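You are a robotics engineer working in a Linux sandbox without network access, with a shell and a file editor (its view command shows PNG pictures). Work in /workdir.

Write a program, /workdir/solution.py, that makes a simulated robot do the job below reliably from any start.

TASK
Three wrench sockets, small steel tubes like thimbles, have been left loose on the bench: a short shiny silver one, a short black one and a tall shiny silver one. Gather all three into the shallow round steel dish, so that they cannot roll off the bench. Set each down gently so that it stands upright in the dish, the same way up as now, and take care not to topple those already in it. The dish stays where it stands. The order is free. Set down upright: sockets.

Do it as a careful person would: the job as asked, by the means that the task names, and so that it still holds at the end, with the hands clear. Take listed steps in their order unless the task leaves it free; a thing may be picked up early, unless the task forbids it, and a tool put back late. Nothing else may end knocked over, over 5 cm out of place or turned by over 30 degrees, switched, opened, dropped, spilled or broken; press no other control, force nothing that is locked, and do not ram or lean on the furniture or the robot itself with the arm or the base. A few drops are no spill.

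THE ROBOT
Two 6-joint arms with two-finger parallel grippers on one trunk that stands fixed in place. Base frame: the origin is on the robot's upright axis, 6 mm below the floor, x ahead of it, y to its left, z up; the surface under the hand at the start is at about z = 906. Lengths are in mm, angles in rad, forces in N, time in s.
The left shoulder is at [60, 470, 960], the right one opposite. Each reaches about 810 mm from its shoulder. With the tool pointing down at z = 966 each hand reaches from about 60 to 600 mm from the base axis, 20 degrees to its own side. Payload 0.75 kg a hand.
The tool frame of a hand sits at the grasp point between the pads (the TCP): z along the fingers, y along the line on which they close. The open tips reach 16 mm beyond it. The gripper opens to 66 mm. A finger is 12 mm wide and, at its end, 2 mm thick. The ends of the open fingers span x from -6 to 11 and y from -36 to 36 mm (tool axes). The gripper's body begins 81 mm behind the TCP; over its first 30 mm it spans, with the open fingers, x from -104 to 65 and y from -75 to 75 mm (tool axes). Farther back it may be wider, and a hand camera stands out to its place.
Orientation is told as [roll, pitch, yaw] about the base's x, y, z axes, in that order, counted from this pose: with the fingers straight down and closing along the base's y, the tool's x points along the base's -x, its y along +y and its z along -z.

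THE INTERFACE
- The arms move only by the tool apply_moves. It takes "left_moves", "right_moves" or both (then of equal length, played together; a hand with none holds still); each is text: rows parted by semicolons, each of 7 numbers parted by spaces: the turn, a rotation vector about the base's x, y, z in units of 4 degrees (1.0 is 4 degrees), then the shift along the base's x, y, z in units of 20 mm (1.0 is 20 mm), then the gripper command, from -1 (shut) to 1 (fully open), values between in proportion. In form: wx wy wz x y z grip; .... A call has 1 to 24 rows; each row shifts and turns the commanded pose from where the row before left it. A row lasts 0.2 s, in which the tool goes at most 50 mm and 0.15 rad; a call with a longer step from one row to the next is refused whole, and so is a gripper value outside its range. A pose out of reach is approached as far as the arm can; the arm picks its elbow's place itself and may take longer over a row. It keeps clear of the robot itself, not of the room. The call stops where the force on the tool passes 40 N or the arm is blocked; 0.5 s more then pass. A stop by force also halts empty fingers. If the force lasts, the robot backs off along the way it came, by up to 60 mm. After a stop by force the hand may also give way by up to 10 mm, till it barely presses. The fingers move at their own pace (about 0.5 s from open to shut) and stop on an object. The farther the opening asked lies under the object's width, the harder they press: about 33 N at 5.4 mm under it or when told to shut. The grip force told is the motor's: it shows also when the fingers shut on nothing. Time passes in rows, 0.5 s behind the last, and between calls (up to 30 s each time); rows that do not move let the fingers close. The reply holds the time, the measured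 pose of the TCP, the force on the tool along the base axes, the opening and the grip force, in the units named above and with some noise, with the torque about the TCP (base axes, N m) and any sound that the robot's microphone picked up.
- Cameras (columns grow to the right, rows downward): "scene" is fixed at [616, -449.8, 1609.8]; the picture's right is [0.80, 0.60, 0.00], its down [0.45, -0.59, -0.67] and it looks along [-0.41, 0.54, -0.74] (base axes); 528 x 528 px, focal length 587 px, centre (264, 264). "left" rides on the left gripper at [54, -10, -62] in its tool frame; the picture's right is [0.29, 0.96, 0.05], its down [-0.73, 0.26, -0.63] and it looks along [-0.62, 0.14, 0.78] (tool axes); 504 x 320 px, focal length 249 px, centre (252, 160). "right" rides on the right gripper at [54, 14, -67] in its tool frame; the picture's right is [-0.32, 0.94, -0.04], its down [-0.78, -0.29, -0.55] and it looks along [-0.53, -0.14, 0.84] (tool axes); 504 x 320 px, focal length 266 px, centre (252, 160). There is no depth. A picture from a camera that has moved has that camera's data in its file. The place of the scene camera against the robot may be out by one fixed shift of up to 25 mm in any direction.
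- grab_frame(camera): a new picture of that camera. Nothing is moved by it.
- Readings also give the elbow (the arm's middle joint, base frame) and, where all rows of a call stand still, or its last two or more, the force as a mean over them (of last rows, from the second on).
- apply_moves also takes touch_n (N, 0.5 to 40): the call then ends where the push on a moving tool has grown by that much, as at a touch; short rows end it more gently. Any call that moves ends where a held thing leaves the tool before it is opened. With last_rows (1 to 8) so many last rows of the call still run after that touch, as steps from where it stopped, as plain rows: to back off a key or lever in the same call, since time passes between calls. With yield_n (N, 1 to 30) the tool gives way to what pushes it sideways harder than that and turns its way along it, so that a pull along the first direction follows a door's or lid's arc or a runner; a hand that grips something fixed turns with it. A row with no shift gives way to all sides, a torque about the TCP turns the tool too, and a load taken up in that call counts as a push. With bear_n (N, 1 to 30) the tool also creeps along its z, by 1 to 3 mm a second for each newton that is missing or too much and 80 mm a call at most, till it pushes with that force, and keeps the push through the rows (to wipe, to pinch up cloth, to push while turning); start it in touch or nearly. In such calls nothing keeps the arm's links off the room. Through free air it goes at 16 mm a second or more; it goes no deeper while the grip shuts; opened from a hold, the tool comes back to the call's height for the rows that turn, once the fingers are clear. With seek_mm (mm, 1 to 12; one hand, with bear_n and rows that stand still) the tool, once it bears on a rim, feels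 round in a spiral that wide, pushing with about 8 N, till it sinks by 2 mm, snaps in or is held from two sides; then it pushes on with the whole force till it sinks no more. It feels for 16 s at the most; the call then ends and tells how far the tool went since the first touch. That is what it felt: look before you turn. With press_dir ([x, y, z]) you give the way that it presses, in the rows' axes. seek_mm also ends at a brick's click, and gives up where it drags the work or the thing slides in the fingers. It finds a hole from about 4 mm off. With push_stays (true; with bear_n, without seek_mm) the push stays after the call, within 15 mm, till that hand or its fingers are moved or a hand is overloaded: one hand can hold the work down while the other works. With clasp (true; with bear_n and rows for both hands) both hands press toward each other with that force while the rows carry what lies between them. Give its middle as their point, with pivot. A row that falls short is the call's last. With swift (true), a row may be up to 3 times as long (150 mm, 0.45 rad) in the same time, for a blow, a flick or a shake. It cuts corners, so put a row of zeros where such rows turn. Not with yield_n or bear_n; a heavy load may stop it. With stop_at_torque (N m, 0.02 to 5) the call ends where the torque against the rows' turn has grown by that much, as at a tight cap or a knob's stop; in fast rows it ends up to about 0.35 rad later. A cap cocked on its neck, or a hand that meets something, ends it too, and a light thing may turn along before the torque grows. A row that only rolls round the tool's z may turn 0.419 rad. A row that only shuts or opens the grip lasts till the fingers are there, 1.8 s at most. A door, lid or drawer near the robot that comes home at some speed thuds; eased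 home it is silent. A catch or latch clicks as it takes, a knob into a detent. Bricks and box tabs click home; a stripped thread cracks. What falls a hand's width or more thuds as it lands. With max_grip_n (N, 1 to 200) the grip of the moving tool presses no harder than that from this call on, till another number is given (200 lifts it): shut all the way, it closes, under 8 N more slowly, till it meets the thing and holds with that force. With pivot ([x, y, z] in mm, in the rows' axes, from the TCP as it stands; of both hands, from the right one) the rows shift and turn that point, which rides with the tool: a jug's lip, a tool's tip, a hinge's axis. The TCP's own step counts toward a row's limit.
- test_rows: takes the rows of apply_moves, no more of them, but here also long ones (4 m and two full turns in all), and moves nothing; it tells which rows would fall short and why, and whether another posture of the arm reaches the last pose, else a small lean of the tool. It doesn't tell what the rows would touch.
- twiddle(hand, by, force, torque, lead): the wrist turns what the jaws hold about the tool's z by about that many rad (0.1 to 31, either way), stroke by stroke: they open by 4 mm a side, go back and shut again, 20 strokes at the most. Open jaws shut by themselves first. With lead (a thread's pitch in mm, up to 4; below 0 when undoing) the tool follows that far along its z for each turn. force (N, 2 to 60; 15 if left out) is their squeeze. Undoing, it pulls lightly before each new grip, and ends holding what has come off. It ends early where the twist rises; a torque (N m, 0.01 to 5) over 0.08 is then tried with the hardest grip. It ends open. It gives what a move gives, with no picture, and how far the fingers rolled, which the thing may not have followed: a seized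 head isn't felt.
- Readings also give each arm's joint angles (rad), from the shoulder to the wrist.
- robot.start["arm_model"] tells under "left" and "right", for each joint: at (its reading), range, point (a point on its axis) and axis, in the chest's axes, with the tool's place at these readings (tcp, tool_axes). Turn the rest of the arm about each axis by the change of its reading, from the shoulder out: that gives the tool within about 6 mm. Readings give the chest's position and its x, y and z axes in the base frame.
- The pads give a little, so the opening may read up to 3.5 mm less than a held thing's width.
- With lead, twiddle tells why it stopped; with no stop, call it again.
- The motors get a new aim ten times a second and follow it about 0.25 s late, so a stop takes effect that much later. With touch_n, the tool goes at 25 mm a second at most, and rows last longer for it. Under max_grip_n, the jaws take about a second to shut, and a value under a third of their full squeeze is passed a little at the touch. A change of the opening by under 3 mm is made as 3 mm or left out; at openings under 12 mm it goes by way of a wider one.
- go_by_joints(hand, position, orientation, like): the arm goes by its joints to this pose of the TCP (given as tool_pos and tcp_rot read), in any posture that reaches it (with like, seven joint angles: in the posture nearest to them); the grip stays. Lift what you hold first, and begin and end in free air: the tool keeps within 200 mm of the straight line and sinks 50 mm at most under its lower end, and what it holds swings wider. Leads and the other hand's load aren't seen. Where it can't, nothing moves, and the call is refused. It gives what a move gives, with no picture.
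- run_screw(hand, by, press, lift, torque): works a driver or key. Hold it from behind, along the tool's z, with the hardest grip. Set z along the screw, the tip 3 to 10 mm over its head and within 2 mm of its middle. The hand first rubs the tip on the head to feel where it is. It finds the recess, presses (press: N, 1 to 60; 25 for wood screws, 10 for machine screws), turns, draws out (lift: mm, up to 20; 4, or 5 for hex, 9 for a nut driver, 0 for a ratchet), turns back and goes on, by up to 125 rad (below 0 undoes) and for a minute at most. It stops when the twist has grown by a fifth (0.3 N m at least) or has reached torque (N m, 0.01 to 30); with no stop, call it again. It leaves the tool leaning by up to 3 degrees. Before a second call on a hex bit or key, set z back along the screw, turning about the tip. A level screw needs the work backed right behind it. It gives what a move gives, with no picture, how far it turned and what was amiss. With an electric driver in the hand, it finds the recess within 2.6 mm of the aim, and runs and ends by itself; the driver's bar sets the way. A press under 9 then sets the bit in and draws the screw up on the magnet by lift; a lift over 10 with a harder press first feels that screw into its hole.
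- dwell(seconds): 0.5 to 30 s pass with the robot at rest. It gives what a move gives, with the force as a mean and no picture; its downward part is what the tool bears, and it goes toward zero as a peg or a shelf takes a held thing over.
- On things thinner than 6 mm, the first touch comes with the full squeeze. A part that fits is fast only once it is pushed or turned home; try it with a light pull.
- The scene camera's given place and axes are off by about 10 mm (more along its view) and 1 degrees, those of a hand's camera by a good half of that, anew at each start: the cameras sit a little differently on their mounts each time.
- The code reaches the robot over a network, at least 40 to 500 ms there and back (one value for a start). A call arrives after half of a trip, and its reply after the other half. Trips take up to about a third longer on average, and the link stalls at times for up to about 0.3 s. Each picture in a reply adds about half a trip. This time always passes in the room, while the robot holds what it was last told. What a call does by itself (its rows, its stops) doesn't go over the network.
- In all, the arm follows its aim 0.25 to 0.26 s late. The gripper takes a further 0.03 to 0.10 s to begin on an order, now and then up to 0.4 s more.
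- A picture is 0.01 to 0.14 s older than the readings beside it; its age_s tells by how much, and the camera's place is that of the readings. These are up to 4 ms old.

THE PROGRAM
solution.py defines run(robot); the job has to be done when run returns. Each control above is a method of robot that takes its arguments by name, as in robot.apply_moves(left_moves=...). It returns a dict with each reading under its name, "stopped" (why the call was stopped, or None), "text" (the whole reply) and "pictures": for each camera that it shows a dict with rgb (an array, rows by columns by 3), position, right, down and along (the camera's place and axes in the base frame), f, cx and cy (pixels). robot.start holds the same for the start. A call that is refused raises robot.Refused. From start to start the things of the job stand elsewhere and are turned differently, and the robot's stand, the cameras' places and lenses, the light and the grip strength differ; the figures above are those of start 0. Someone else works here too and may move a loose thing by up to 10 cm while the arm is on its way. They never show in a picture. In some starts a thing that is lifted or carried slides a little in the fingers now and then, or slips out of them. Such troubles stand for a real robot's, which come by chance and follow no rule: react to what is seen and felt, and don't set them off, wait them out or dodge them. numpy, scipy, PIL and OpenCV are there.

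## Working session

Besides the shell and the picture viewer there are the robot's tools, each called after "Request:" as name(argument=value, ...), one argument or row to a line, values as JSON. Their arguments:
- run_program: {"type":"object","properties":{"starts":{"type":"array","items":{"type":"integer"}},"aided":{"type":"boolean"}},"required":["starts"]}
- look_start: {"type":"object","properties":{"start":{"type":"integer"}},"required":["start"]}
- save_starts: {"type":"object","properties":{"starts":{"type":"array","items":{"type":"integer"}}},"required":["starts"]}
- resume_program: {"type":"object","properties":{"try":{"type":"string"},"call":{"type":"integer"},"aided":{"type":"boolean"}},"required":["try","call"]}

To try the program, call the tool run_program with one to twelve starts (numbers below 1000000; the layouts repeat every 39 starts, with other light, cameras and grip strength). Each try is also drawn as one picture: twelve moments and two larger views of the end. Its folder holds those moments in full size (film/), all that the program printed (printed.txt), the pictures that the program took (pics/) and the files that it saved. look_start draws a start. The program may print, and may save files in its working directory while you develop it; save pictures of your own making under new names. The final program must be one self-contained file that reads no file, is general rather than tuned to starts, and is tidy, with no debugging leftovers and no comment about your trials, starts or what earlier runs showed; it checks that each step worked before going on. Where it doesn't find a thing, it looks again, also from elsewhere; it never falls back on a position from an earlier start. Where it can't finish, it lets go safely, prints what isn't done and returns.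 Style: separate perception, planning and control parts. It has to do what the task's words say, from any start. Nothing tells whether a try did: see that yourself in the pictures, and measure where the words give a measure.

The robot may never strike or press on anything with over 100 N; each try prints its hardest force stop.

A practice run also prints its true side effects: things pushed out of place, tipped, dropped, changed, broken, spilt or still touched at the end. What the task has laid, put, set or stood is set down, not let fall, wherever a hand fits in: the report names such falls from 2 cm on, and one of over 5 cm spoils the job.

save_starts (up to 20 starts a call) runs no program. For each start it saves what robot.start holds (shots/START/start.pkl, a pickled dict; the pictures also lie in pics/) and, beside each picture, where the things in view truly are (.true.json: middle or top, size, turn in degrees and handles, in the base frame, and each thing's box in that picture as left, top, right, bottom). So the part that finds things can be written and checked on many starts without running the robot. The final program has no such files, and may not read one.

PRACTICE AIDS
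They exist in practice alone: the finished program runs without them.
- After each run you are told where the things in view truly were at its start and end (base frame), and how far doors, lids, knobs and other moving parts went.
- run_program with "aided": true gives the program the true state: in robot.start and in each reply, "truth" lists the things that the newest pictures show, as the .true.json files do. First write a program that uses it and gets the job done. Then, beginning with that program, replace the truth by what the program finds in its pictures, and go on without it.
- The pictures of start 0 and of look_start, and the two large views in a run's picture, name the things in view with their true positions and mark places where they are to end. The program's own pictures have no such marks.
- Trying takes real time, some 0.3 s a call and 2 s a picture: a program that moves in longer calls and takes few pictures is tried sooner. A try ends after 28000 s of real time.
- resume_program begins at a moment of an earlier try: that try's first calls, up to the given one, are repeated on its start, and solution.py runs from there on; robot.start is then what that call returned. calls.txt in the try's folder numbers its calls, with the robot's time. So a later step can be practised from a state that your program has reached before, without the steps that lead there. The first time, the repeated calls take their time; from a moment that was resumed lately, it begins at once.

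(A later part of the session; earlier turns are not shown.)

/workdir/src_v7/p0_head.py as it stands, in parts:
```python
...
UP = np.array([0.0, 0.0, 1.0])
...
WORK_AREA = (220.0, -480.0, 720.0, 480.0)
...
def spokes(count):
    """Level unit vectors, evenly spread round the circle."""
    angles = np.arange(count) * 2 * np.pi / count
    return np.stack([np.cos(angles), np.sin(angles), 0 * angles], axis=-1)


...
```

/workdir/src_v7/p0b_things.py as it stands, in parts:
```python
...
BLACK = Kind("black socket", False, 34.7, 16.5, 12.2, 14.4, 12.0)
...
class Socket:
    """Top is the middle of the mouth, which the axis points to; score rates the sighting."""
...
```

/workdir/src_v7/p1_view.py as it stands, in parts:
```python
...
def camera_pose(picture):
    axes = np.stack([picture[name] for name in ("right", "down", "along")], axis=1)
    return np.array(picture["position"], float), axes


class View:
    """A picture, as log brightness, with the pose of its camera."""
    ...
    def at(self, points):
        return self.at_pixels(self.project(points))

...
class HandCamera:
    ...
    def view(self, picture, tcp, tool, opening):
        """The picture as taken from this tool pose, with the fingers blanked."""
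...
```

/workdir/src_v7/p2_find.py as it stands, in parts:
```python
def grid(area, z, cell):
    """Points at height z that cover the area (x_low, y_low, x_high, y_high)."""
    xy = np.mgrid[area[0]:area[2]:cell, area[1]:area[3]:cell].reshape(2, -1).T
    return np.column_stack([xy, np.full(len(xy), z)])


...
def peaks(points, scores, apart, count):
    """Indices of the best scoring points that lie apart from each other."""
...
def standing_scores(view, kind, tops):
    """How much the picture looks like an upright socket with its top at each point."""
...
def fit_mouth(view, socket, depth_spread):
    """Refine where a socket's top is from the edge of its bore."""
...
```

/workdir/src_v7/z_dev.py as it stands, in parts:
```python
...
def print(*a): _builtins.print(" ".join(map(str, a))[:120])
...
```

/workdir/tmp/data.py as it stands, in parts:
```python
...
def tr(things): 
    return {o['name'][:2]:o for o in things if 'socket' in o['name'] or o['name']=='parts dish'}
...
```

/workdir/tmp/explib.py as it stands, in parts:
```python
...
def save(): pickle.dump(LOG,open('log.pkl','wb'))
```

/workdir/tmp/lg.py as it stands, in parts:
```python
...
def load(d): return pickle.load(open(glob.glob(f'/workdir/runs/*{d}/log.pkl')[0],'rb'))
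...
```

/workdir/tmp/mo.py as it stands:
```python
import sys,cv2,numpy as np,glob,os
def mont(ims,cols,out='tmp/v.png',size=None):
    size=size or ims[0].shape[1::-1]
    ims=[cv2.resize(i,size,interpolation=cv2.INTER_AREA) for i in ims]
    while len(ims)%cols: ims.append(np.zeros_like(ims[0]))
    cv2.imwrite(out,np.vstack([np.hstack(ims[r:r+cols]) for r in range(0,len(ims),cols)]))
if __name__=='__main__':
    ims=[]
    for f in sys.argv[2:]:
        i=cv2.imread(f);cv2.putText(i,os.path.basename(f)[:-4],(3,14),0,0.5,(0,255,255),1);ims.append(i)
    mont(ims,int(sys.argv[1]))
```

```bash
cd /workdir; cat src/p0_head.py src/p0b_things.py src/p6_job.py
```

```text
"""Gather three wrench sockets into the steel dish and leave them standing upright.

The parts, in their order:
  geometry     the shapes of the fingers, the sockets and the dish
  perception   finds these shapes in pictures and keeps what is known of the bench
  planning     chooses the next socket, the hand, the grip and the place
  control      moves the arms by sight and touch, and checks each step

Lengths are in mm, angles in rad and forces in N. Positions have the base frame's axes, with
z counted from the bench's top, whose height is measured with the cameras.
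"""

import contextlib
import copy
import functools
import itertools
from dataclasses import dataclass, field, replace

import cv2
import numpy as np
from scipy.spatial import KDTree
from scipy.spatial.transform import Rotation

# ---------------------------------------------------------------------------- geometry

UP = np.array([0.0, 0.0, 1.0])
TOOL_DOWN = np.diag([-1.0, 1.0, -1.0])
HANDS = ("left", "right")
FULL_OPENING = 66.0

# Points between the fingers, in the tool frame.
PAD_MIDDLE = np.array([2.6, 0.0, 1.4])
PAD_END = np.array([3.0, 0.0, 6.0])
FINGERTIP = np.array([3.5, 0.0, 16.0])

# The bench's height in the base frame till it has been measured, and the area to search.
ROUGH_BENCH_HEIGHT = 903.0
WORK_AREA = (220.0, -480.0, 720.0, 480.0)


def unit(v):
    return v / np.maximum(np.linalg.norm(v, axis=-1, keepdims=True), 1e-9)


def spokes(count):
    """Level unit vectors, evenly spread round the circle."""
    angles = np.arange(count) * 2 * np.pi / count
    return np.stack([np.cos(angles), np.sin(angles), 0 * angles], axis=-1)


def turn_to(axis):
    """A turn that brings the upright onto this axis."""
    return Rotation.from_euler("yz", [np.arctan2(np.hypot(*axis[:2]), axis[2]),
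                                      np.arctan2(axis[1], axis[0])])


def level_distance(a, b):
    return np.linalg.norm((a - b)[..., :2], axis=-1)


def corner_distance(a, b):
    """Signed distance from a body, given those from two of its faces that meet at right angles."""
    return np.hypot(np.maximum(a, 0), np.maximum(b, 0)) + np.minimum(np.maximum(a, b), 0)


def tool_pose(reading, hand):
    turn = Rotation.from_euler("xyz", reading[hand + "_tcp_rot"]).as_matrix()
    return np.array(reading[hand + "_tool_pos"], float), turn @ TOOL_DOWN


def finger_section(opening, z):
    """Bounds (x_low, x_high, y_inner, y_outer) of the +y finger at the tool's z."""
    back = 16.0 - z
    return (-1.3 - 0.358 * back, 8.4 + 0.203 * back,
            opening / 2 + 0.098 * back, opening / 2 + 2.2 + 0.435 * back)


@dataclass(frozen=True)
class Kind:
    """Nominal shape of a socket: a tube, open at the top, on a narrower foot."""
    name: str
    shiny: bool
    height: float
    radius: float
    bore: float
    foot: float
    grip_depth: float

    def rest_height(self, slope):
        """How high the middle lies over the ground when the axis rises at this angle."""
        return self.height / 2 * abs(np.sin(slope)) + self.foot * np.cos(slope)


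SHORT_SILVER = Kind("short silver socket", True, 34.3, 16.2, 11.15, 14.0, 12.0)
BLACK = Kind("black socket", False, 34.7, 16.5, 12.2, 14.4, 12.0)
TALL_SILVER = Kind("tall silver socket", True, 64.0, 18.2, 12.65, 16.1, 20.0)
KINDS = (SHORT_SILVER, BLACK, TALL_SILVER)

# Slopes of a toppled socket's axis. A lying one slopes a little, as its foot is narrower.
LYING, PROPPED, UPTURNED = 0.09, 0.63, -np.pi / 2


@dataclass
class Socket:
    """Top is the middle of the mouth, which the axis points to; score rates the sighting."""
    kind: Kind
    top: np.ndarray
    axis: np.ndarray = field(default_factory=UP.copy)
    score: float = 0.0

    @classmethod
    def standing(cls, kind, base):
        return cls(kind, base + kind.height * UP)

    @classmethod
    def centred(cls, kind, middle, axis, score=0.0):
        return cls(kind, middle + kind.height / 2 * axis, axis, score)

    @property
    def base(self):
        return self.top - self.kind.height * self.axis

    @property
    def middle(self):
        return (self.top + self.base) / 2

    @property
    def upright(self):
        return self.axis[2] > 0.9

    @property
    def lying(self):
        return abs(self.axis[2]) < 0.2

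    @property
    def upturned(self):
        return self.axis[2] < -0.99

    @property
    def slope(self):
        return np.arctan2(self.axis[2], np.hypot(*self.axis[:2]))

    @property
    def landmark(self):
        """The point that a picture tells best."""
        return self.top if self.upright else self.middle

    @property
    def grip_point(self):
        return self.top - self.kind.grip_depth * self.axis

    def hull(self):
        """Points on the socket's wall, from end to end."""
        ring = self.kind.radius * turn_to(self.axis).apply(spokes(12))
        return (np.linspace(self.base, self.top, 3)[:, None] + ring).reshape(-1, 3)

    def distance(self, points):
        offset = points - self.middle
        along = offset @ self.axis
        across = np.sqrt(np.maximum((offset ** 2).sum(axis=-1) - along ** 2, 0)) - self.kind.radius
        return corner_distance(across, abs(along) - self.kind.height / 2)


@dataclass
class Dish:
    """A flat floor of the given radius with a flared wall; base is its middle on the bench."""
    base: np.ndarray
    radius: float
    score: float = 0.0

    @property
    def floor(self):
        return self.base + 0.078 * self.radius * UP

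    @property
    def rim(self):
        return self.base + 0.546 * self.radius * UP

    @property
    def rim_radius(self):
        return 1.275 * self.radius

    def hull(self):
        return np.concatenate([self.base + self.radius * spokes(16),
                               self.rim + self.rim_radius * spokes(16)])

    def distance(self, points):
        """From each point to the dish's wall."""
        out = level_distance(points, self.base) - self.radius
        up = points[..., 2] - self.floor[2]
        run, rise = self.rim_radius - self.radius, self.rim[2] - self.floor[2]
        share = np.clip((out * run + up * rise) / (run ** 2 + rise ** 2), 0, 1)
        return np.hypot(out - share * run, up - share * rise) - 3.0

    def clearance(self, points, inside):
        """The same for a hand that comes down inside or outside; below 0 on the wrong side."""
        out = level_distance(points, self.base) - self.rim_radius
        up = points[..., 2] - self.rim[2]
        flare = (self.rim_radius - self.radius) / (self.rim[2] - self.floor[2])
        through = np.maximum(flare * up - out, up)
        return np.where(inside, np.where(through < 0, through - 3.0, self.distance(points)),
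                        corner_distance(out, up) - 3.0)

    def covers(self, point):
        return level_distance(point, self.base) < self.rim_radius

    def bears(self, socket):
        """Whether the socket stands upright on the floor, clear of the wall."""
        room = self.radius - socket.kind.foot
        return socket.upright and level_distance(socket.top, self.base) < room


class Clutter:
    """The other things on the bench, known by the cells they cover and taken as equally high."""
    HEIGHT = 70.0

    def __init__(self, cells):
        self.cells = KDTree(cells[:, :2])

    def distance(self, points):
        aside = self.cells.query(points[..., :2], distance_upper_bound=80)[0]
        return np.hypot(np.minimum(aside, 80), np.maximum(points[..., 2] - self.HEIGHT, 0))


class Survey:
    """Points the cameras at the bench and keeps what is known of it up to date."""

    def __init__(self, robot, arms, bench):
        self.robot, self.arms, self.bench = robot, arms, bench
        self.scene_shift = -ROUGH_BENCH_HEIGHT * UP

    def use(self, hand):
        """This hand's arm, with the other one out of its way."""
        self.arms[other_hand(hand)].park()
        return self.arms[hand]

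    def nearest_arm(self, point):
        return self.use(min(HANDS, key=lambda hand: level_distance(
            point, self.arms[hand].kinematics.shoulder)))

    def scene_view(self):
        picture = self.robot.grab_frame(camera="scene")["pictures"]["scene"]
        position, axes = camera_pose(picture)
        loads = [arm.held for arm in self.arms.values() if arm.load]
        return View(picture, position + self.scene_shift, axes).without(loads, margin=12)

    def open_view(self):
        """The scene camera's view with both arms out of it."""
        for arm in self.arms.values():
            arm.park()
        return self.scene_view()

    def search_views(self):
        """Views of the whole bench: the scene camera's, then the hands' from place to place."""
        yield self.open_view()
        for side in (1, -1):
            for x, y in ((400, 280), (560, 220), (520, 70), (350, 70)):
                point = np.array([x, side * y, 0.0])
                yield self.nearest_arm(point).look_down(point, 210)

    def measure_dish(self, rough):
        """The dish as seen from close by, which also tells the bench's height; else None."""
        arm, dish, sightings = self.nearest_arm(rough.base), rough, []
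        for height in (170, SAFE_HEIGHT):
            view = arm.look_down(dish.base, height)
            dish = find_dish(view, around(dish.base, 80))
            if dish is None:
                return None
            base = view.position + (dish.base - view.position) * rough.radius / dish.radius
            base = arm.learn_tilt(sightings, base)
            arm.bench_height += base[2]
            dish = Dish(base * [1, 1, 0], rough.radius)
        return dish

    def locate_dish(self):
        """Find and measure the dish. If the scene camera shows it, that camera is set right."""
        for number, rough in enumerate(map(find_dish, self.search_views())):
            if dish := rough and self.measure_dish(rough):
                if number == 0 and level_distance(dish.base, rough.base) < 70:
                    self.scene_shift += dish.base - rough.base
                self.bench.dish = dish
                return
        raise Setback("the dish is nowhere to be seen")

    def inspect(self, near, arm=None):
        """Look from above at a place; tells whether one of the missing sockets is there."""
        arm = arm or self.nearest_arm(near)
        for height, needed in ((160, 0.3), (SAFE_HEIGHT, 0.45)):
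            seen = self.bench.identify(arm.look_down(near, height), near)
            if seen is None or seen.score < needed:
                return False
            if seen.upright and level_distance(seen.middle, near) < 20:
                break
            near = seen.middle
        self.bench.sockets[seen.kind] = seen
        return True

    def leads(self):
        """Where missing sockets were last, then wherever a view of the bench suggests."""
        bench = self.bench
        yield from [bench.last_seen[kind] for kind in bench.missing() if kind in bench.last_seen]
        for view in self.search_views():
            yield from bench.guesses(view)

    def review_dish(self, arm):
        """See from above that the dish is in its place and that all in it still stand."""
        bench = self.bench
        view = arm.look_down(bench.dish.base, 160)
        dish = track_dish(view.without(bench.sockets.values()), bench.dish)
        if dish.score > 0.5:
            bench.set_dish(dish)
        for socket in bench.gathered():
            if seen := track(view, socket, 12):
                bench.sockets[socket.kind] = bench.grounded(view, seen)
            else:
                bench.lose(socket)
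        if dish.score <= 0.5:
            self.locate_dish()

    def update(self):
        """Find whatever has no known place."""
        bench = self.bench
        if bench.dish is None:
            self.locate_dish()
        if bench.clutter is None:
            view = self.open_view()
            for kind, socket in find_standing(view).items():
                bench.sockets[kind] = bench.grounded(view, socket)
            bench.clutter = find_clutter(view, bench.dish, bench.sockets.values())
        elif bench.loose():
            bench.note(self.scene_view())
        while bench.missing():
            if not any(map(self.inspect, self.leads())):
                break
        if bench.astray():
            view = self.open_view()
            bench.note(view)
            bench.clutter = find_clutter(view, bench.dish, bench.sockets.values())


class Job:
    """Looks, plans and moves one socket at a time till all stand in the dish."""

    def __init__(self, robot):
        self.arms = {hand: Arm(robot, hand) for hand in HANDS}
        self.bench = Bench()
        self.survey = Survey(robot, self.arms, self.bench)

    def sight(self, arm, view, transfer, sightings, reach):
        """Take a socket's place anew from a hand's view, and the hand's errors with it."""
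        bench, kind = self.bench, transfer.socket.kind
        expected = bench.sockets[kind]
        seen = track(view, expected, reach)
        if seen is None:
            arm.kinematics.failed.append(transfer.pick)
            bench.note(view)
            if bench.sockets[kind] is expected:
                bench.lose(expected)
            raise Setback(f"the {kind.name} is not where it was")
        point = arm.learn_tilt(sightings, seen.landmark)
        error = point[2] - expected.landmark[2]
        arm.bench_height += error
        bench.sockets[kind] = replace(seen, top=seen.top + point - error * UP - seen.landmark)
        if bench.note(view, but=kind):
            raise Setback("a socket has been moved")

    def approach(self, arm, transfer):
        """Go down to a transfer's pick pose, steering by the socket as the camera sees it."""
        planned, kind, sightings = transfer.socket, transfer.socket.kind, []
        depth = planned.hull()[:, 2].max() - transfer.pick.position[2]

        def aim(gap):
            """The pick pose, following the socket as last seen, with the pad this far over it."""
            socket = self.bench.sockets[kind]
            shift = socket.middle - planned.middle + (depth + gap) * UP
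            return replace(transfer.pick, position=transfer.pick.position + shift,
                           twist=transfer.pick.twist + np.cross(planned.axis, socket.axis)[2])

        def look(reach=10):
            self.sight(arm, arm.look(), transfer, sightings if planned.upright else [], reach)

        if not planned.upright:
            for height in (190, SAFE_HEIGHT):
                view = arm.look_down(planned.middle, height, side=transfer.pick.twist)
                self.sight(arm, view, transfer, sightings, 26)
        arm.opening = transfer.opening or FULL_OPENING
        arm.hover(aim(0), max(SAFE_HEIGHT, aim(90).position[2]))
        if planned.upright:
            look(26)
        for gap in (55, 30) if transfer.opening else (60, 42):
            arm.move(arm.kinematics.tcp_pose(aim(gap), transfer.pad))
            look()
        if transfer.opening:
            arm.lower(transfer.pad, aim(19 - transfer.pad[2]).position, 2.5)
            look()
        else:
            arm.set_opening(0)
        arm.lower(transfer.pad, aim(-depth).position)
        if planned.upright:
            look()
            arm.lower(transfer.pad, aim(-depth).position, 2.5)
        socket = self.bench.sockets[kind]
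        self.bench.lose(socket)
        return socket

    def nudge(self, arm, transfer):
        """Push a lying socket along; it is then looked for afresh."""
        socket = self.approach(arm, transfer)
        push = transfer.place.position - transfer.pick.position
        end = transfer.place.position + socket.middle - transfer.socket.middle
        arm.sweep(FINGERTIP, end)
        arm.sweep(FINGERTIP, end - 9 * unit(push))
        arm.rise(SAFE_HEIGHT)
        self.bench.lose(transfer.result)

    def pick(self, arm, transfer):
        socket = self.approach(arm, transfer)
        arm.set_opening(0)
        if not arm.grips(socket.kind):
            raise Setback(f"the fingers missed the {socket.kind.name}")
        arm.hold(socket)
        self.check_load(arm)

    @staticmethod
    def check_load(arm):
        """See how the socket sits in the fingers; gives the view with it blanked."""
        view = arm.look()
        arm.hold(track_load(view, arm.held))
        return view.without([arm.held])

    def lift(self, arm):
        """Lift the socket a little and see that it has come along."""
        gripped = arm.load
        arm.rise(arm.tcp[2] + 28)
        self.check_load(arm)
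        if np.linalg.norm(arm.load.top - gripped.top) > gripped.kind.grip_depth:
            raise Setback(f"the {gripped.kind.name} has slid to the fingertips")

    def carry(self, arm, transfer):
        """Bring the socket over its place, no higher than the things on the way demand."""
        bench = self.bench
        if bench.loose():
            bench.note(self.survey.scene_view())
        goal = replace(transfer.place, position=transfer.result.middle)
        goal = arm.kinematics.tcp_pose(goal, arm.load.middle)
        goal.position[2] = carry_height(arm.kinematics, arm.pose, goal, arm.load.hull(), arm.width,
                                        [bench.dish, *bench.sockets.values()])
        arm.rise(goal.position[2])
        arm.move(goal)

    def set_down(self, arm, transfer):
        """Lower the socket by sight, then by touch; let go, and see how it has come to rest."""
        bench, kind, target = self.bench, transfer.result.kind, transfer.result.middle
        into_dish = bench.dish.covers(target)
        slack = 12 + 9 * abs(transfer.place.lean - transfer.pick.lean)
        for gap, measure in ((36, track_dish), (slack + 1, fit_dish)):
            if into_dish:
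                view = self.check_load(arm).without(bench.gathered())
                dish = measure(view, bench.dish)
                if dish.score < 0.42:
                    raise Setback("the dish is not where it was")
                scale = dish.radius / bench.dish.radius
                target = dish.base + (target - bench.dish.base) * [scale, scale, 1]
                bench.set_dish(dish)
            arm.lower(arm.load.middle, target + gap * UP, 1.5 if into_dish else 3)
        arm.touch_down(target[2], slack)
        left = Socket.centred(kind, arm.held.middle, transfer.result.axis)
        bench.lose(left)
        arm.let_go()
        if into_dish and left.upright:
            bench.sockets[kind] = left
            self.survey.review_dish(arm)
        elif not self.survey.inspect(left.middle, arm):
            raise Setback(f"the {kind.name} is not where it was set down")

    def perform(self, transfer):
        """Carry out a transfer; a socket that can't be delivered goes back where it was."""
        arm = self.survey.use(transfer.hand)
        if transfer.opening == 0:
            self.nudge(arm, transfer)
            return
        self.pick(arm, transfer)
        try:
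            self.lift(arm)
            self.carry(arm, transfer)
            self.set_down(arm, transfer)
        except Setback:
            if arm.load and arm.grips(arm.load.kind):
                self.carry(arm, transfer.back())
                self.set_down(arm, transfer.back())
            raise

    def free_hands(self):
        """Set down on the spot whatever is still held, and lift both hands clear."""
        for arm in self.arms.values():
            if arm.load:
                held = arm.held
                self.bench.lose(held)
                gap = held.hull()[:, 2].min() - self.bench.ground(held.middle)
                with contextlib.suppress(Setback):
                    if arm.grips(held.kind):
                        arm.touch_down(held.middle[2] - gap, 25)
                arm.load = None
                arm.ease()
            if arm.opening == 0 and arm.width > 2.5:
                arm.set_opening(release_opening(TALL_SILVER))
            arm.rise(SAFE_HEIGHT)
            arm.opening = FULL_OPENING

    def work(self):
        """Go on till nothing is left to do or nothing more can be done."""
        kinematics = {hand: arm.kinematics for hand, arm in self.arms.items()}
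        troubled = False
        for _ in range(MOST_ROUNDS):
            try:
                self.free_hands()
                if troubled and self.bench.dish:
                    self.survey.review_dish(self.survey.nearest_arm(self.bench.dish.base))
                troubled = False
                self.survey.update()
                transfer = plan(kinematics, self.bench)
                if transfer is None:
                    break
                self.perform(transfer)
            except Setback as setback:
                print(f"Looking again: {setback}.")
                troubled = True

    def finish(self):
        """Take the hands away and tell what isn't done."""
        for step in (self.free_hands, *(arm.park for arm in self.arms.values())):
            try:
                step()
            except Setback as setback:
                print(f"While clearing the hands: {setback}.")
        for kind in self.bench.waiting():
            print(f"Not done: the {kind.name} does not stand in the dish.")


def run(robot):
    job = Job(robot)
    job.work()
    job.finish()
```

```bash
cd /workdir; ls runs | tail -8; ls shots/64 shots/64/pics; cat runs/033_start64/printed.txt | tail -40; cat tmp/exp_blind.py
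```

```text
032_start478
032_start509
032_start514
033_start21
033_start401
033_start476
033_start61
033_start64
shots/64:
pics
start.pkl

shots/64/pics:
000_left.json
000_left.png
000_left.true.json
000_right.json
000_right.png
000_right.true.json
000_scene.json
000_scene.png
000_scene.true.json
Not done: the black socket does not stand in the dish.


def parking_place(arm, eye):
    return arm.shoulder * [1, 0.95, 0] + [235, 0, 210]
_scene = Survey.scene_view
def _blind(self):
    view = _scene(self)
    if view.position[0] > 100:
        view.tone[:] = 4.0
    return view
Survey.scene_view = _blind
```

```bash
cd /workdir; cat shots/64/pics/000_scene.true.json | head -60; python3 -c "
from PIL import Image
im=Image.open('shots/64/pics/000_scene.png'); im.resize((1056,1056),Image.LANCZOS).save('tmp/v.png')"; cat tmp/evs.py
```

```text
{"time_s": 0.0, "things": [{"name": "21 mm socket", "centre": [546.0, 43.0, 920.0], "size": [33.0, 33.0, 34.0], "yaw": -115.0, "tilt": 0, "foot_top_z": [903.0, 937.0], "box": [310, 231, 333, 262]}, {"name": "parts dish", "centre": [583.0, -240.0, 918.0], "size": [144.0, 140.0, 30.0], "yaw": -161.0, "tilt": 0, "foot_top_z": [903.0, 933.0], "box": [301, 366, 426, 477]}, {"name": "22 mm impact socket", "centre": [655.0, -325.0, 920.0], "size": [34.0, 34.0, 35.0], "yaw": -8.0, "tilt": 0, "foot_top_z": [903.0, 938.0], "box": [418, 473, 453, 514]}, {"name": "24 mm deep socket", "centre": [476.0, -69.0, 935.0], "size": [37.0, 37.0, 64.0], "yaw": -113.0, "tilt": 0, "foot_top_z": [903.0, 967.0], "box": [258, 275, 286, 325]}, {"name": "shop sponge", "centre": [362.0, 759.0, 921.0], "corners": [[406.0, 726.0, 925.0], [374.0, 813.0, 925.0], [318.0, 792.0, 925.0], [351.0, 705.0, 925.0]], "top_z": 938.0, "box": [203, 0, 244, 22]}]}from data import *
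from multiprocessing import Pool
def one(i):
    st=pickle.load(open(f'/workdir/shots/{i}/start.pkl','rb'));T=tr(json.load(open(f'/workdir/shots/{i}/pics/000_scene.true.json'))['things'])
    pic=st['pictures']['scene'];p,ax=camera_pose(pic);v=View(pic,p-903*UP,ax)
    def who(s):
        x,y=v.project(s.top)
        for k,o in T.items():
            b=[o[n] for n in o if 'box' in n][0]
            if k!='pa' and b[0]<=x<=b[2] and b[1]<=y<=b[1]+(b[2]-b[0]): return k
        return 'x'
    C={k:[(who(s),s.score) for s in standing_candidates(v,K)] for k,K in KK.items()}
    F=find_standing(v);d=find_dish(v)
    return i,list(T),C,{k:(who(F[K]),round(float(F[K].score),2)) for k,K in KK.items() if K in F},None if d is None else (float(level_distance(d.base,np.array(T['pa']['centre']))) if 'pa' in T else -1,d.score),v.pixel_size(np.array([450,100,0]))
if __name__=='__main__':
    ids=sorted(int(os.path.basename(p)) for p in glob.glob('/workdir/shots/*'))
    R=Pool(2).map(one,ids)
    for i,T,C,F,d,px in R:
        bad=[k for k in KK if (k in T and F.get(k,('',))[0]!=k) or (k not in T and k in F)]
        if bad or d is None or d[0]>60 or d[1]<0.7: print(i,f'px{px:.2f}','hidden',[k for k in KK if k not in T],F,d and np.round(d,2),{k:[(w,round(float(s),2)) for w,s in C[k]] for k in bad})
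    for k in KK:
        for w in (*KK,'x'):
            s=[max([sc for ww,sc in C[k] if ww==w],default=0) for i,T,C,F,d,px in R if (w in T or w=='x') and (w!='x' or len(T)==4)]
            print(k,'on',w,np.percentile(s,[0,2,5,25,50,75,95,98,100]))
    print('px',np.percentile([r[-1] for r in R],[0,25,50,75,95,100]))
```

View /workdir/tmp/v.png

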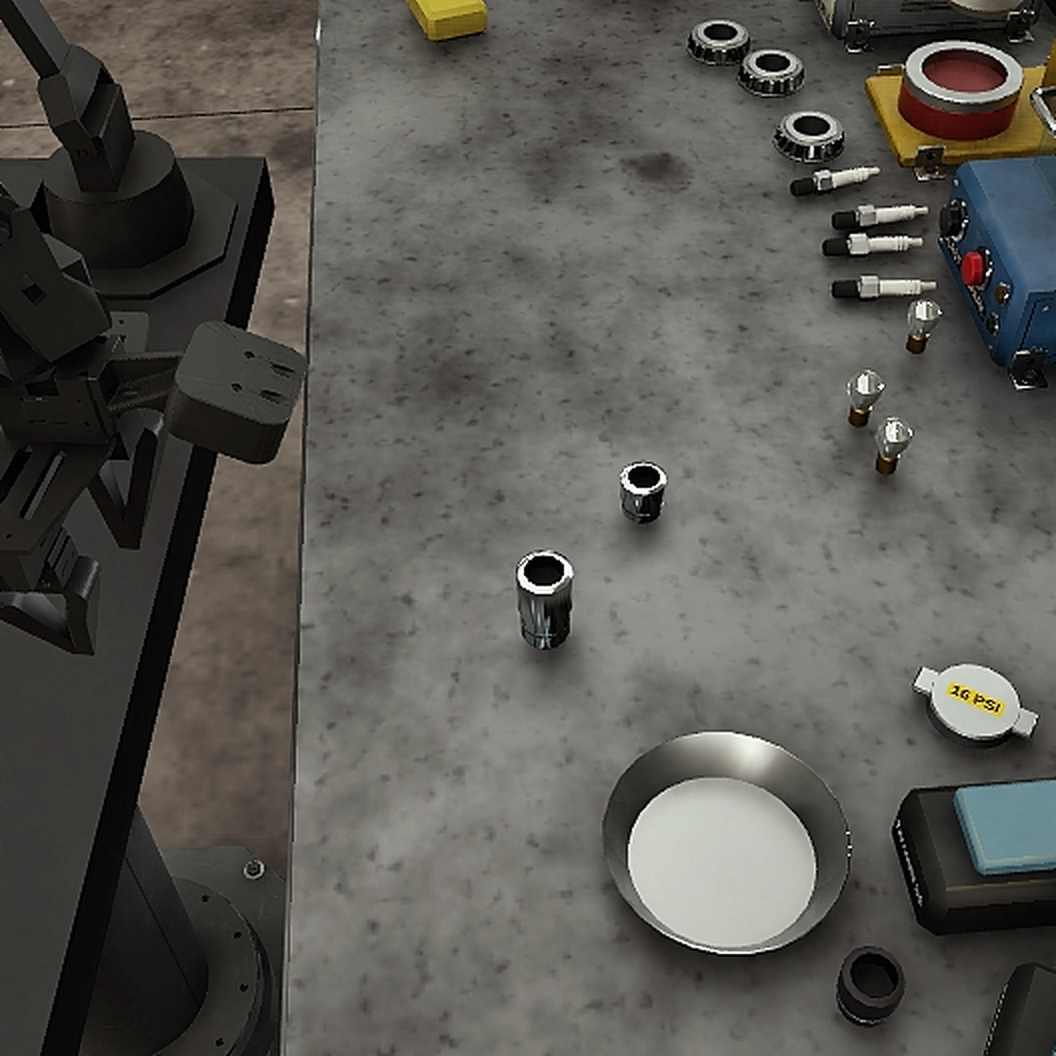

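```bash
cd /workdir; cat src/p1_view.py src/p2_find.py src/p3_bench.py; cat tmp/data.py
```

```text
# -------------------------------------------------------------------------- perception

def camera_pose(picture):
    axes = np.stack([picture[name] for name in ("right", "down", "along")], axis=1)
    return np.array(picture["position"], float), axes


class View:
    """A picture, as log brightness, with the pose of its camera."""

    def __init__(self, picture, position, axes):
        self.position, self.axes = position, axes
        self.focal = picture["f"]
        self.middle = np.array([picture["cx"], picture["cy"]]) - 0.5
        grey = np.asarray(picture["rgb"], np.float32).mean(axis=2)
        self.tone = np.log(cv2.GaussianBlur(grey, (0, 0), 0.6) + 12.0)

    def project(self, points):
        local = (points - self.position) @ self.axes
        return self.focal * local[..., :2] / np.maximum(local[..., 2:], 1.0) + self.middle

    def at_pixels(self, pixels):
        """The tone at these pixels; NaN outside the picture and where it is hidden."""
        count = pixels.size // 2
        flat = np.zeros((count // 512 + 1, 512, 2), np.float32)
        flat.reshape(-1, 2)[:count] = pixels.reshape(-1, 2)
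        tones = cv2.remap(self.tone, flat, None, cv2.INTER_LINEAR, borderValue=np.nan)
        return tones.ravel()[:count].reshape(pixels.shape[:-1])

    def at(self, points):
        return self.at_pixels(self.project(points))

    def pixel_size(self, point):
        return (point - self.position) @ self.axes[:, 2] / self.focal

    def slide_to(self, point, z):
        """The point at height z on the line of sight through the given one."""
        ray = point - self.position
        return self.position + ray * (z - self.position[2]) / ray[2]

    def hide(self, corners, margin):
        """Blank what the convex body with these corners covers."""
        hull = cv2.convexHull(np.round(self.project(corners)).astype(np.int32))
        mask = np.zeros(self.tone.shape, np.uint8)
        cv2.fillConvexPoly(mask, hull, 1)
        cv2.polylines(mask, [hull], True, 1, 2 * margin)
        self.tone = np.where(mask, np.float32(np.nan), self.tone)

    def without(self, things, margin=3):
        view = copy.copy(self)
        for thing in things:
            view.hide(thing.hull(), margin)
        return view

    def edges(self, points, tangents):
        """Pixels and pixel normals of an outline given by points and tangents."""
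        pixels = self.project(points)
        along = unit(self.project(points + 0.1 * tangents) - pixels)
        return pixels, np.stack([-along[..., 1], along[..., 0]], axis=-1)


def fit_outline(view, outline, guess, spread, reaches, polarity=1.0, contrast=0.12):
    """Adjust parameters until outline(parameters) -> (pixels, normals) lies on edges.

    Polarity is +1 where the tone rises along the normal, -1 where it falls and 0 for
    either. Spread is how far each parameter is expected to be off, and reaches are the
    search widths in pixels, pass by pass. Gives the parameters and, for each outline
    point, 1 if it lies on an edge, 0 if not and NaN if it is hidden.
    """
    guess, spread = np.array(guess, float), np.array(spread, float)
    polarity = np.reshape(polarity, (-1, 1))
    scaled = np.zeros(len(guess))
    for reach in reaches:
        pixels, normals = outline(guess + scaled * spread)
        offsets = np.arange(-reach, reach + 0.01, 0.25)
        lines = pixels[:, None] + offsets[:, None] * normals[:, None]
        rise = (np.exp(view.at_pixels(lines + normals[:, None]) / 2)
                - np.exp(view.at_pixels(lines - normals[:, None]) / 2)) / 5
        rise = np.where(polarity == 0, np.abs(rise), polarity * rise)
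        visible = np.isfinite(rise[:, len(offsets) // 2])
        rise = np.nan_to_num(rise) * (1 - 0.4 * (offsets / reach) ** 2)
        wanted = offsets[rise.argmax(axis=1)]
        found = rise.max(axis=1) > contrast
        slopes = np.stack([((outline(guess + (scaled + 0.01 * e) * spread)[0] - pixels)
                            * normals).sum(axis=1) / 0.01 for e in np.eye(len(guess))], axis=1)
        step = np.zeros(len(guess))
        for tolerance in np.geomspace(reach, max(reach / 5, 0.6), 4):
            weighted = slopes.T * found / (1 + ((wanted - slopes @ step) / tolerance) ** 2)
            step = np.linalg.solve(weighted @ slopes + np.eye(len(guess)),
                                   weighted @ wanted - scaled)
        scaled += step
    on_edge = found & (np.abs(wanted - slopes @ step) < 1.5)
    return guess + scaled * spread, np.where(visible, on_edge, np.nan)


def finger_outline(opening):
    """Points and tangents of the fingers' outline as a hand camera sees it (tool frame)."""
    low, high, inner, outer = finger_section(opening, 16)
    low_back, high_back, inner_back, outer_back = finger_section(opening, -20)
    lines = [((high_back, outer_back, -20), (high, outer, 16), 14),
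             ((high, inner, 16), (low, inner, 16), 8),
             ((low, inner, 16), (low_back, inner_back, -20), 14)]
    points, tangents = [], []
    for side, (start, end, count) in itertools.product((-1, 1), lines):
        start, end = np.array([start, end]) * [1, side, 1]
        points.append(start + np.linspace(0.12, 0.88, count)[:, None] * (end - start))
        tangents.append(np.tile(side * unit(end - start), (count, 1)))
    return np.concatenate(points), np.concatenate(tangents)


class HandCamera:
    """A hand's camera, with its pose on the tool measured from the fingers that it sees."""

    def __init__(self, picture, tcp, tool):
        position, axes = camera_pose(picture)
        self.told_position, self.told_axes = (position - tcp) @ tool, tool.T @ axes
        self.position, self.axes, self.quality = self.told_position, self.told_axes, 0.0

    def calibrate(self, picture, opening):
        """Fit the open fingers' outline to the picture; the best fit so far is kept."""
        view = View(picture, self.told_position, self.told_axes)
        points, tangents = finger_outline(opening)

        def outline(error):
            view.position = self.told_position + self.told_axes @ error[:3]
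            view.axes = self.told_axes @ Rotation.from_rotvec(error[3:]).as_matrix()
            return view.edges(points, tangents)

        normals = outline(np.zeros(6))[1]
        shifts = np.mgrid[-15:15.1:1.5, -15:15.1:1.5, -27:27.1:3].reshape(3, -1).T
        pixels = view.project(points - (shifts @ self.told_axes.T)[:, None])
        rise = view.at_pixels(pixels + 4 * normals) - view.at_pixels(pixels - 4 * normals)
        best = shifts[np.clip(np.nan_to_num(rise), -0.6, 0.6).mean(axis=1).argmax()]
        error, on_edge = fit_outline(view, outline, [*best, 0, 0, 0],
                                     [4, 4, 6, 0.006, 0.006, 0.008], (9, 6, 3, 3))
        quality = np.nan_to_num(on_edge).mean()
        if quality > self.quality:
            outline(error)
            self.position, self.axes, self.quality = view.position, view.axes, quality

    def read_tool_pose(self, picture):
        """The tool's pose as the motors read it when the picture was taken."""
        position, axes = camera_pose(picture)
        tool = axes @ self.told_axes.T
        return position - tool @ self.told_position, tool

    def view(self, picture, tcp, tool, opening):
        """The picture as taken from this tool pose, with the fingers blanked."""
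        view = View(picture, tcp + tool @ self.position, tool @ self.axes)
        for side in (-1, 1):
            corners = [(x, side * y, z) for z in (16, -55)
                       for x in finger_section(opening, z)[:2]
                       for y in finger_section(opening, z)[2:]]
            view.hide(tcp + np.array(corners) @ tool.T, margin=2)
        return view


def grid(area, z, cell):
    """Points at height z that cover the area (x_low, y_low, x_high, y_high)."""
    xy = np.mgrid[area[0]:area[2]:cell, area[1]:area[3]:cell].reshape(2, -1).T
    return np.column_stack([xy, np.full(len(xy), z)])


def around(point, reach):
    return point[0] - reach, point[1] - reach, point[0] + reach, point[1] + reach


def peaks(points, scores, apart, count):
    """Indices of the best scoring points that lie apart from each other."""
    order, chosen = np.argsort(-scores), []
    while len(order) and len(chosen) < count:
        chosen.append(order[0])
        order = order[np.linalg.norm(points[order] - points[order[0]], axis=1) > apart]
    return chosen


def support(contrast, full, hidden=0.35):
    """Mean over the last axis of how far each contrast reaches the full one."""
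    return np.nan_to_num(np.clip(contrast / full, -0.5, 1.0), nan=hidden).mean(axis=-1)


def middle_tone(tones, share=0.5):
    """The quantile of the visible tones along the last axis; NaN if there are none."""
    rank = (np.isfinite(tones).sum(axis=-1, keepdims=True) - 1) * share
    return np.take_along_axis(np.sort(tones), np.round(rank).astype(int), axis=-1)


def standing_scores(view, kind, tops):
    """How much the picture looks like an upright socket with its top at each point."""
    out = spokes(16)
    tops = tops[:, None]
    rim = view.at(tops + (kind.bore + 1.8) * out)
    bore = view.at(tops + (kind.bore - np.maximum(1.5 * view.pixel_size(tops), 2)[..., None]) * out)
    core = view.at(tops + 0.4 * kind.bore * out)
    facing = ((view.position - tops) * out).sum(axis=-1, keepdims=True) > 2 * kind.radius
    border = tops + np.where(facing, kind.foot * out - kind.height * UP, kind.radius * out)
    outside = view.at(border + 4.0 * out)
    if kind.shiny:
        beside = view.at(tops + (kind.radius + 2.5) * out)
        chamfer = view.at(tops + (kind.radius - 0.5) * out)
        dull = np.nan_to_num(middle_tone(outside) - middle_tone(rim, 0.75))[:, 0]
        return (0.7 * support(rim - np.maximum(bore, core), 1.2)
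                + 0.3 * support(np.maximum(abs(rim - beside), abs(rim - chamfer)), 0.35)
                - np.clip(dull - 0.2, 0.0, 0.5))
    bench = middle_tone(outside, 0.7)
    wall = view.at((border + tops) / 2)
    outline = support(outside - view.at(border - 2.5 * out), 0.7)
    dark = support(bench - np.maximum(np.maximum(rim, core), wall), 0.5)
    hollow = support(rim - bore, 0.4)
    return 0.6 * np.minimum(outline, dark) + 0.4 * np.minimum(hollow, dark)


def fit_mouth(view, socket, depth_spread):
    """Refine where a socket's top is from the edge of its bore."""
    kind = socket.kind
    out = turn_to(socket.axis).apply(spokes(56))
    tangents = np.cross(socket.axis, out)
    sight = unit(socket.top - view.position)
    steps = np.stack([out[0], tangents[0], sight])
    reach = float(np.clip(2.0 / view.pixel_size(socket.top), 1.5, 6.0))
    shift, on_edge = fit_outline(
        view, lambda s: view.edges(socket.top + s @ steps + kind.bore * out, tangents),
        [0, 0, 0], [3, 3, depth_spread], (reach, 0.6 * reach + 0.5, 2),
        contrast=0.25 if kind.shiny else 0.05)
    return replace(socket, top=socket.top + shift @ steps), np.nan_to_num(on_edge).mean()


def tallness(view, top):
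    """Above 0 if a socket's wall goes on below a short one's foot, below 0 if it ends there."""
    toward = unit((view.position - top) * [1, 1, 0])
    across = np.cross(UP, toward)
    depths = np.linspace(SHORT_SILVER.height + 9, TALL_SILVER.height - 3, 8)
    front = top + 12 * toward - depths[:, None, None] * UP
    if unit(view.position - top)[2] > 0.96:
        return 0.0
    wall = view.at(front + np.linspace(-9, 9, 7)[:, None] * across)
    left, right = (middle_tone(view.at(front + side * np.array([[22], [25], [28]]) * across))
                   for side in (-1, 1))
    busy = np.fmin(abs(wall - left), abs(wall - right)).ravel()
    steps = abs(np.diff(wall, axis=1)).ravel()
    return float(support(busy, 0.8, 0.55) + support(steps, 0.3, 0.55) - 1.1)


def standing_candidates(view, kind):
    """Scored upright sockets of this kind."""
    tops = grid(WORK_AREA, kind.height, 1.5)
    tops = tops[np.isfinite(view.at(tops))]
    halo = view.at(tops[:, None] + (kind.bore + 1.8 if kind.shiny else kind.radius + 4) * spokes(6))
    tops = tops[(halo - view.at(tops)[:, None] > 0.4).sum(axis=1) >= 2]
    found = []
    for index in peaks(tops, standing_scores(view, kind, tops), 20, 3):
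        socket, seen = fit_mouth(view, Socket(kind, tops[index]), 15)
        socket.score = (standing_scores(view, kind, socket.top[None])[0] * min(1, seen / 0.75)
                        - 0.1 * (socket.base[2] / 22) ** 2)
        if kind.shiny:
            agreement = tallness(view, socket.top) * (1 if kind is TALL_SILVER else -1)
            socket.score += 0.5 * np.clip(agreement, -0.6, 0.0)
        found.append(socket)
    return [socket for socket in found if socket.score > 0.64]


def find_standing(view, kinds=KINDS):
    """The most likely upright socket of each kind, with no mouth given to two kinds."""
    def distinct(a, b):
        return np.linalg.norm(view.slide_to(a.top, b.top[2]) - b.top) > 1.4 * b.kind.radius

    choices = [standing_candidates(view, kind) + [None] for kind in kinds]
    groups = [[s for s in group if s] for group in itertools.product(*choices)]
    groups = [g for g in groups if all(distinct(a, b) for a, b in itertools.combinations(g, 2))]
    best = max(groups, key=lambda group: sum(socket.score - 0.55 for socket in group))
    return {socket.kind: socket for socket in best}


def mouth_scores(view, kind, tops):
    """How much a view from above looks like a socket's mouth at each point.

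    A shiny rim stands out from the bore. A black one may be no brighter than the bore's
    floor, but its tone runs smoothly all round.
    """
    def ring(radius):
        return view.at(tops[:, None] + radius * spokes(24))

    bore, rim = ring(kind.bore - 1.4), ring(kind.bore + 1.4)
    outline = abs(ring(kind.radius + 1.4) - ring(kind.radius - 1.4))
    if kind.shiny:
        return 0.7 * support(rim - bore, 0.8) + 0.3 * support(outline, 0.3)
    hollow = rim - np.fmin(bore, ring(kind.bore - 0.6))
    return (0.5 * support(hollow - 0.02, 0.12) + 0.14 * support(middle_tone(hollow, 0.7), 0.6, 0)
            + 0.64 * support(outline - 0.02, 0.2)
            - 0.7 * support(abs(rim - np.roll(rim, 1, axis=1)), 0.15, hidden=0.1))


def looks_shiny(view, socket):
    """Whether an upright socket's rim is about as bright as the ground around it, or brighter."""
    rim, ground = (view.at(socket.top + radius * spokes(24))
                   for radius in (socket.kind.bore + 1.4, socket.kind.radius + 8))
    return (middle_tone(rim, 0.8) - middle_tone(ground, 0.7))[0] > -0.15


def track_mouth(view, socket, reach, depths):
    """The best match, with its score, for a socket within reach and so much farther away."""
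    level = grid(around(socket.top, reach), socket.top[2], 1.0 if reach < 15 else 1.5)
    sights = unit(level - view.position)
    layers = [level + depth * sights for depth in depths]
    scores = np.concatenate([mouth_scores(view, socket.kind, layer) for layer in layers])
    tops, found = np.concatenate(layers), []
    for index in peaks(tops, scores, 5, 3):
        seen = fit_mouth(view, replace(socket, top=tops[index]), 6)[0]
        seen.score = max(scores[index], mouth_scores(view, socket.kind, seen.top[None])[0])
        found.append(seen)
    return max(found, key=lambda seen: seen.score)


def track_load(view, socket):
    """A held socket as it sits in the fingers: much as before, unless it has clearly slid."""
    if unit(view.position - socket.top) @ socket.axis < 0.7:
        return socket
    still = track_mouth(view, socket, 3, [0])
    slid = track_mouth(view, socket, 10, range(0, 37, 4))
    seen = slid if slid.score > still.score + 0.14 else still
    return seen if seen.score > 0.5 else socket


def dish_outline(view, dish, count):
    """Pixels and normals of the floor's edge, then of the rim."""
    out = spokes(count)
    points = np.concatenate([dish.floor + dish.radius * out, dish.rim + dish.rim_radius * out])
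    return view.edges(points, np.tile(np.cross(UP, out), (2, 1)))


def fit_dish(view, dish, slack=5.0, rim_slack=0.05):
    """Refine the place and size of the dish; its score is the share of its edges seen."""
    count = 72

    def moved(change):
        return Dish(dish.base + [change[0], change[1], 0], dish.radius + change[2])

    def outline(change):
        pixels, normals = dish_outline(view, moved(change), count)
        pixels[count:] += change[3:5] + change[5] * normals[count:]
        return pixels, normals

    pixel = view.pixel_size(dish.floor)
    reach = max(slack / pixel, 3.0)
    overhead = unit(view.position - dish.floor)[2] > 0.9
    change, on_edge = fit_outline(
        view, outline, np.zeros(6), [slack, slack, 2.5, *[rim_slack / pixel] * 3],
        (reach, 0.6 * reach, 3, 2), np.repeat([-1.0 * overhead, 0.0], count), contrast=0.08)
    return replace(moved(change), score=support(on_edge, 1.0, hidden=0.4))


def track_dish(view, dish):
    """The best fit for the dish within a few centimetres of its known place."""
    guesses = [dish] + [replace(dish, base=dish.base + offset) for offset in 20 * spokes(6)]
    return max((fit_dish(view, guess, 14) for guess in guesses), key=lambda d: d.score)


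def find_dish(view, area=WORK_AREA):
    """The best pair of round edges in the area that can be floor and rim, else None."""
    out = spokes(20)
    bases = grid(area, 0.0, 4.0)
    bases = bases[np.isfinite(view.at(bases[:, None] + 50 * spokes(4))).sum(axis=1) >= 2]
    found = []
    for radius in (53.0, 57.0, 61.0):
        dish = Dish(bases[:, None], radius)
        scores = 0
        for middle, size in ((dish.floor, dish.radius), (dish.rim, dish.rim_radius)):
            step = view.at(middle + (size - 3) * out) - view.at(middle + (size + 3) * out)
            scores = scores + support(abs(step), 0.25)
        floor = view.at(dish.floor + 0.45 * radius * out[::2])
        scores = scores - support(abs(floor - np.roll(floor, 3, axis=1)), 0.5)
        found += [fit_dish(view, Dish(bases[i], radius), rim_slack=0.5)
                  for i in peaks(bases, scores, 10, 3)]
    return max((d for d in found if d.score > 0.55), key=lambda d: d.score, default=None)


def find_clutter(view, dish, sockets):
    """Whatever else breaks the plain look of the bench behind its front edge."""
    view = view.without([dish, *sockets], margin=10)
    cells = grid((330, -520, 800, 520), 0.0, 6.0)
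    cells = cells[level_distance(cells, dish.base) > dish.rim_radius + 30]
    tones = view.at(cells[:, None] + np.concatenate([4 * spokes(5), 8 * spokes(11)]))
    contrast = (middle_tone(tones, 0.85) - middle_tone(tones, 0.15))[:, 0]
    return Clutter(cells[contrast > 0.5])


class Bench:
    """What is known of the things on the bench. A socket that is lost or held is absent."""

    def __init__(self):
        self.dish = None
        self.clutter = None
        self.sockets = {}
        self.last_seen = {}
        self.leeway = 28.0

    def ground(self, point):
        return self.dish.floor[2] if self.dish.covers(point) else 0.0

    def others(self, kind):
        return [socket for socket in self.sockets.values() if socket.kind is not kind]

    def gathered(self):
        return [socket for socket in self.sockets.values() if self.dish.bears(socket)]

    def loose(self):
        """The sockets that stand on the open bench."""
        return [s for s in self.sockets.values() if s.upright and not self.dish.covers(s.top)]

    def astray(self):
        """The sockets that have toppled or lean on the dish's wall."""
        fine = [socket.kind for socket in self.gathered() + self.loose()]
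        return [socket for socket in self.sockets.values() if socket.kind not in fine]

    def missing(self):
        return [kind for kind in KINDS if kind not in self.sockets]

    def waiting(self):
        done = [socket.kind for socket in self.gathered()]
        return [kind for kind in KINDS if kind not in done]

    def lose(self, socket):
        self.sockets.pop(socket.kind, None)
        self.last_seen[socket.kind] = socket.middle

    def set_dish(self, dish):
        """Take a better measure of the dish; what stands in it goes along."""
        for socket in self.gathered():
            self.sockets[socket.kind] = replace(socket, top=socket.top + dish.base - self.dish.base)
        self.dish = dish

    def grounded(self, view, socket):
        """The socket, put on the ground along the line of sight."""
        point = socket.landmark
        ground = self.ground(socket.base if socket.slope > 0 else socket.top)
        z = ground + socket.kind.rest_height(socket.slope) + point[2] - socket.middle[2]
        return replace(socket, top=socket.top + view.slide_to(point, z) - point)

    def note(self, view, but=None):
        """Follow the sockets that stand on the open bench; tells whether one has been moved.

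        The leeway grows with each move, in case it was only two cameras that disagreed.
        """
        view = view.without(self.gathered() + self.astray(), margin=6)
        moved = False
        for kind, seen in find_standing(view, [s.kind for s in self.loose()]).items():
            seen = self.grounded(view, seen)
            taken = self.dish.covers(seen.top) or any(
                level_distance(seen.top, other.top) < 28 for other in self.others(kind))
            away = level_distance(seen.top, self.sockets[kind].top)
            if kind is not but and self.leeway < away < 140 and not taken:
                self.sockets[kind], moved = seen, True
                self.leeway += 5
        return moved

    def guesses(self, view):
        """Places where a view suggests that a missing socket may be, the likeliest first."""
        view = view.without(self.sockets.values(), margin=6)
        leads = {kind: self.last_seen.get(kind, self.dish.base) for kind in self.missing()}
        found = list(find_standing(view, self.missing()).values())
        for kind, lead in leads.items():
            found += find_toppled(view, kind, around(lead, 260))
        places = np.reshape([self.grounded(view, socket).middle for socket in found], (-1, 3))
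        scores = np.array([socket.score - level_distance(place, leads[socket.kind]) / 1500
                           for socket, place in zip(found, places)])
        return places[peaks(places, scores, 40, 3)]

    def identify(self, view, near):
        """The missing socket, in any pose, that a view from above shows near this place."""
        view, ground = view.without(self.sockets.values()), self.ground(near)
        base = np.array([*near[:2], ground])
        found = [track(view, Socket.standing(kind, base), 35) for kind in self.missing()]
        if any(found):
            return self.grounded(view, max(
                filter(None, found), key=lambda s: (looks_shiny(view, s) == s.kind.shiny, s.score)))
        found = []
        for kind in self.missing():
            slopes = [LYING, UPTURNED]
            if level_distance(near, self.dish.base) < self.dish.radius + kind.height - kind.radius:
                slopes += [PROPPED, -PROPPED]
            found += find_toppled(view, kind, around(near, 50), ground, slopes, 14)
        return self.grounded(view, max(found, key=lambda s: s.score)) if found else None
import pickle,glob,json,sys,os,time,numpy as np,cv2
sys.path.insert(0,'/workdir/tmp')
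np.set_printoptions(linewidth=220,suppress=True,precision=2)
for f in sorted(glob.glob('/workdir/src/p*.py')): exec(compile(open(f).read(),f,'exec'))
from mo import mont
KK={'21':SHORT_SILVER,'22':BLACK,'24':TALL_SILVER}
def tr(things): 
    return {o['name'][:2]:o for o in things if 'socket' in o['name'] or o['name']=='parts dish'}
def starts():
    for i in sorted(int(os.path.basename(p)) for p in glob.glob('/workdir/shots/*')):
        yield i,pickle.load(open(f'/workdir/shots/{i}/start.pkl','rb')),tr(json.load(open(f'/workdir/shots/{i}/pics/000_scene.true.json'))['things'])
def show(v,tag=''):
    im=v.rgb[:,:,::-1].copy();im[np.isnan(v.tone),0]=120;cv2.putText(im,str(tag),(3,14),0,0.5,(0,255,255),1);return im
def dots(im,px,col=(0,0,255),r=1):
    for a in px.reshape(-1,2): cv2.circle(im,tuple(np.round(np.clip(a,-1e4,1e4)).astype(int)),r,col,-1)
def _keep_rgb(V):
    old=V.__init__
    def init(self,picture,*a): old(self,picture,*a);self.rgb=picture['rgb']
    V.__init__=init
_keep_rgb(View)
def picture(d,n):
    f=sorted(glob.glob(f'/workdir/runs/{d}/pics/{int(n):03d}_*.png'))[-1];j=json.load(open(f[:-3]+'json'))
    return {**{k:np.array(x) if isinstance(x,list) else x for k,x in j.items()},'rgb':cv2.imread(f)[:,:,::-1]}
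```

```bash
cd /workdir/tmp; cat > q64.py <<'E'
from data import *
i=int(sys.argv[1])
st=pickle.load(open(f'/workdir/shots/{i}/start.pkl','rb'));T=tr(json.load(open(f'/workdir/shots/{i}/pics/000_scene.true.json'))['things'])
pic=st['pictures']['scene'];p,ax=camera_pose(pic);view=View(pic,p-903*UP,ax)
kind=BLACK
tops = grid(WORK_AREA, kind.height, 1.5)
tops = tops[np.isfinite(view.at(tops))]
halo = view.at(tops[:, None] + (kind.bore + 1.8 if kind.shiny else kind.radius + 4) * spokes(6))
tops = tops[(halo - view.at(tops)[:, None] > 0.4).sum(axis=1) >= 2]
sc=standing_scores(view, kind, tops)
for index in peaks(tops, sc, 20, 5):
    socket, seen = fit_mouth(view, Socket(kind, tops[index]), 15)
    print(tops[index],sc[index],socket.top,seen,standing_scores(view, kind, socket.top[None])[0])
print(T['22'],view.position)
b=T['22']['box']
im=pic['rgb'][b[1]-8:b[3]+8,b[0]-8:b[2]+8]
im=np.clip(im.astype(float)*2.2,0,255).astype(np.uint8)
cv2.imwrite('v.png',cv2.resize(im[:,:,::-1],None,fx=12,fy=12,interpolation=cv2.INTER_CUBIC))
E
python3 q64.py 64
```

```text
[ 668.5 -349.5   34.7] 0.761449 [ 666.49 -351.46   44.51] 1.0 0.63407266
[559.  -15.   34.7] 0.49729294 [556.67 -27.55  50.5 ] 0.7857142857142857 0.49932224
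[710.5 418.5  34.7] 0.4552492 [710.52 419.1   37.15] 0.7678571428571429 0.41718858
[713.5 361.5  34.7] 0.44715047 [715.74 363.88  35.03] 0.9642857142857143 0.28037548
[ 715.  -243.    34.7] 0.41377908 [ 714.12 -245.24   36.07] 0.3392857142857143 0.3897708
{'name': '22 mm impact socket', 'centre': [655.0, -325.0, 920.0], 'size': [34.0, 34.0, 35.0], 'yaw': -8.0, 'tilt': 0, 'foot_top_z': [903.0, 938.0], 'box': [418, 473, 453, 514]} [ 486.7 -648.6  749.8]
```

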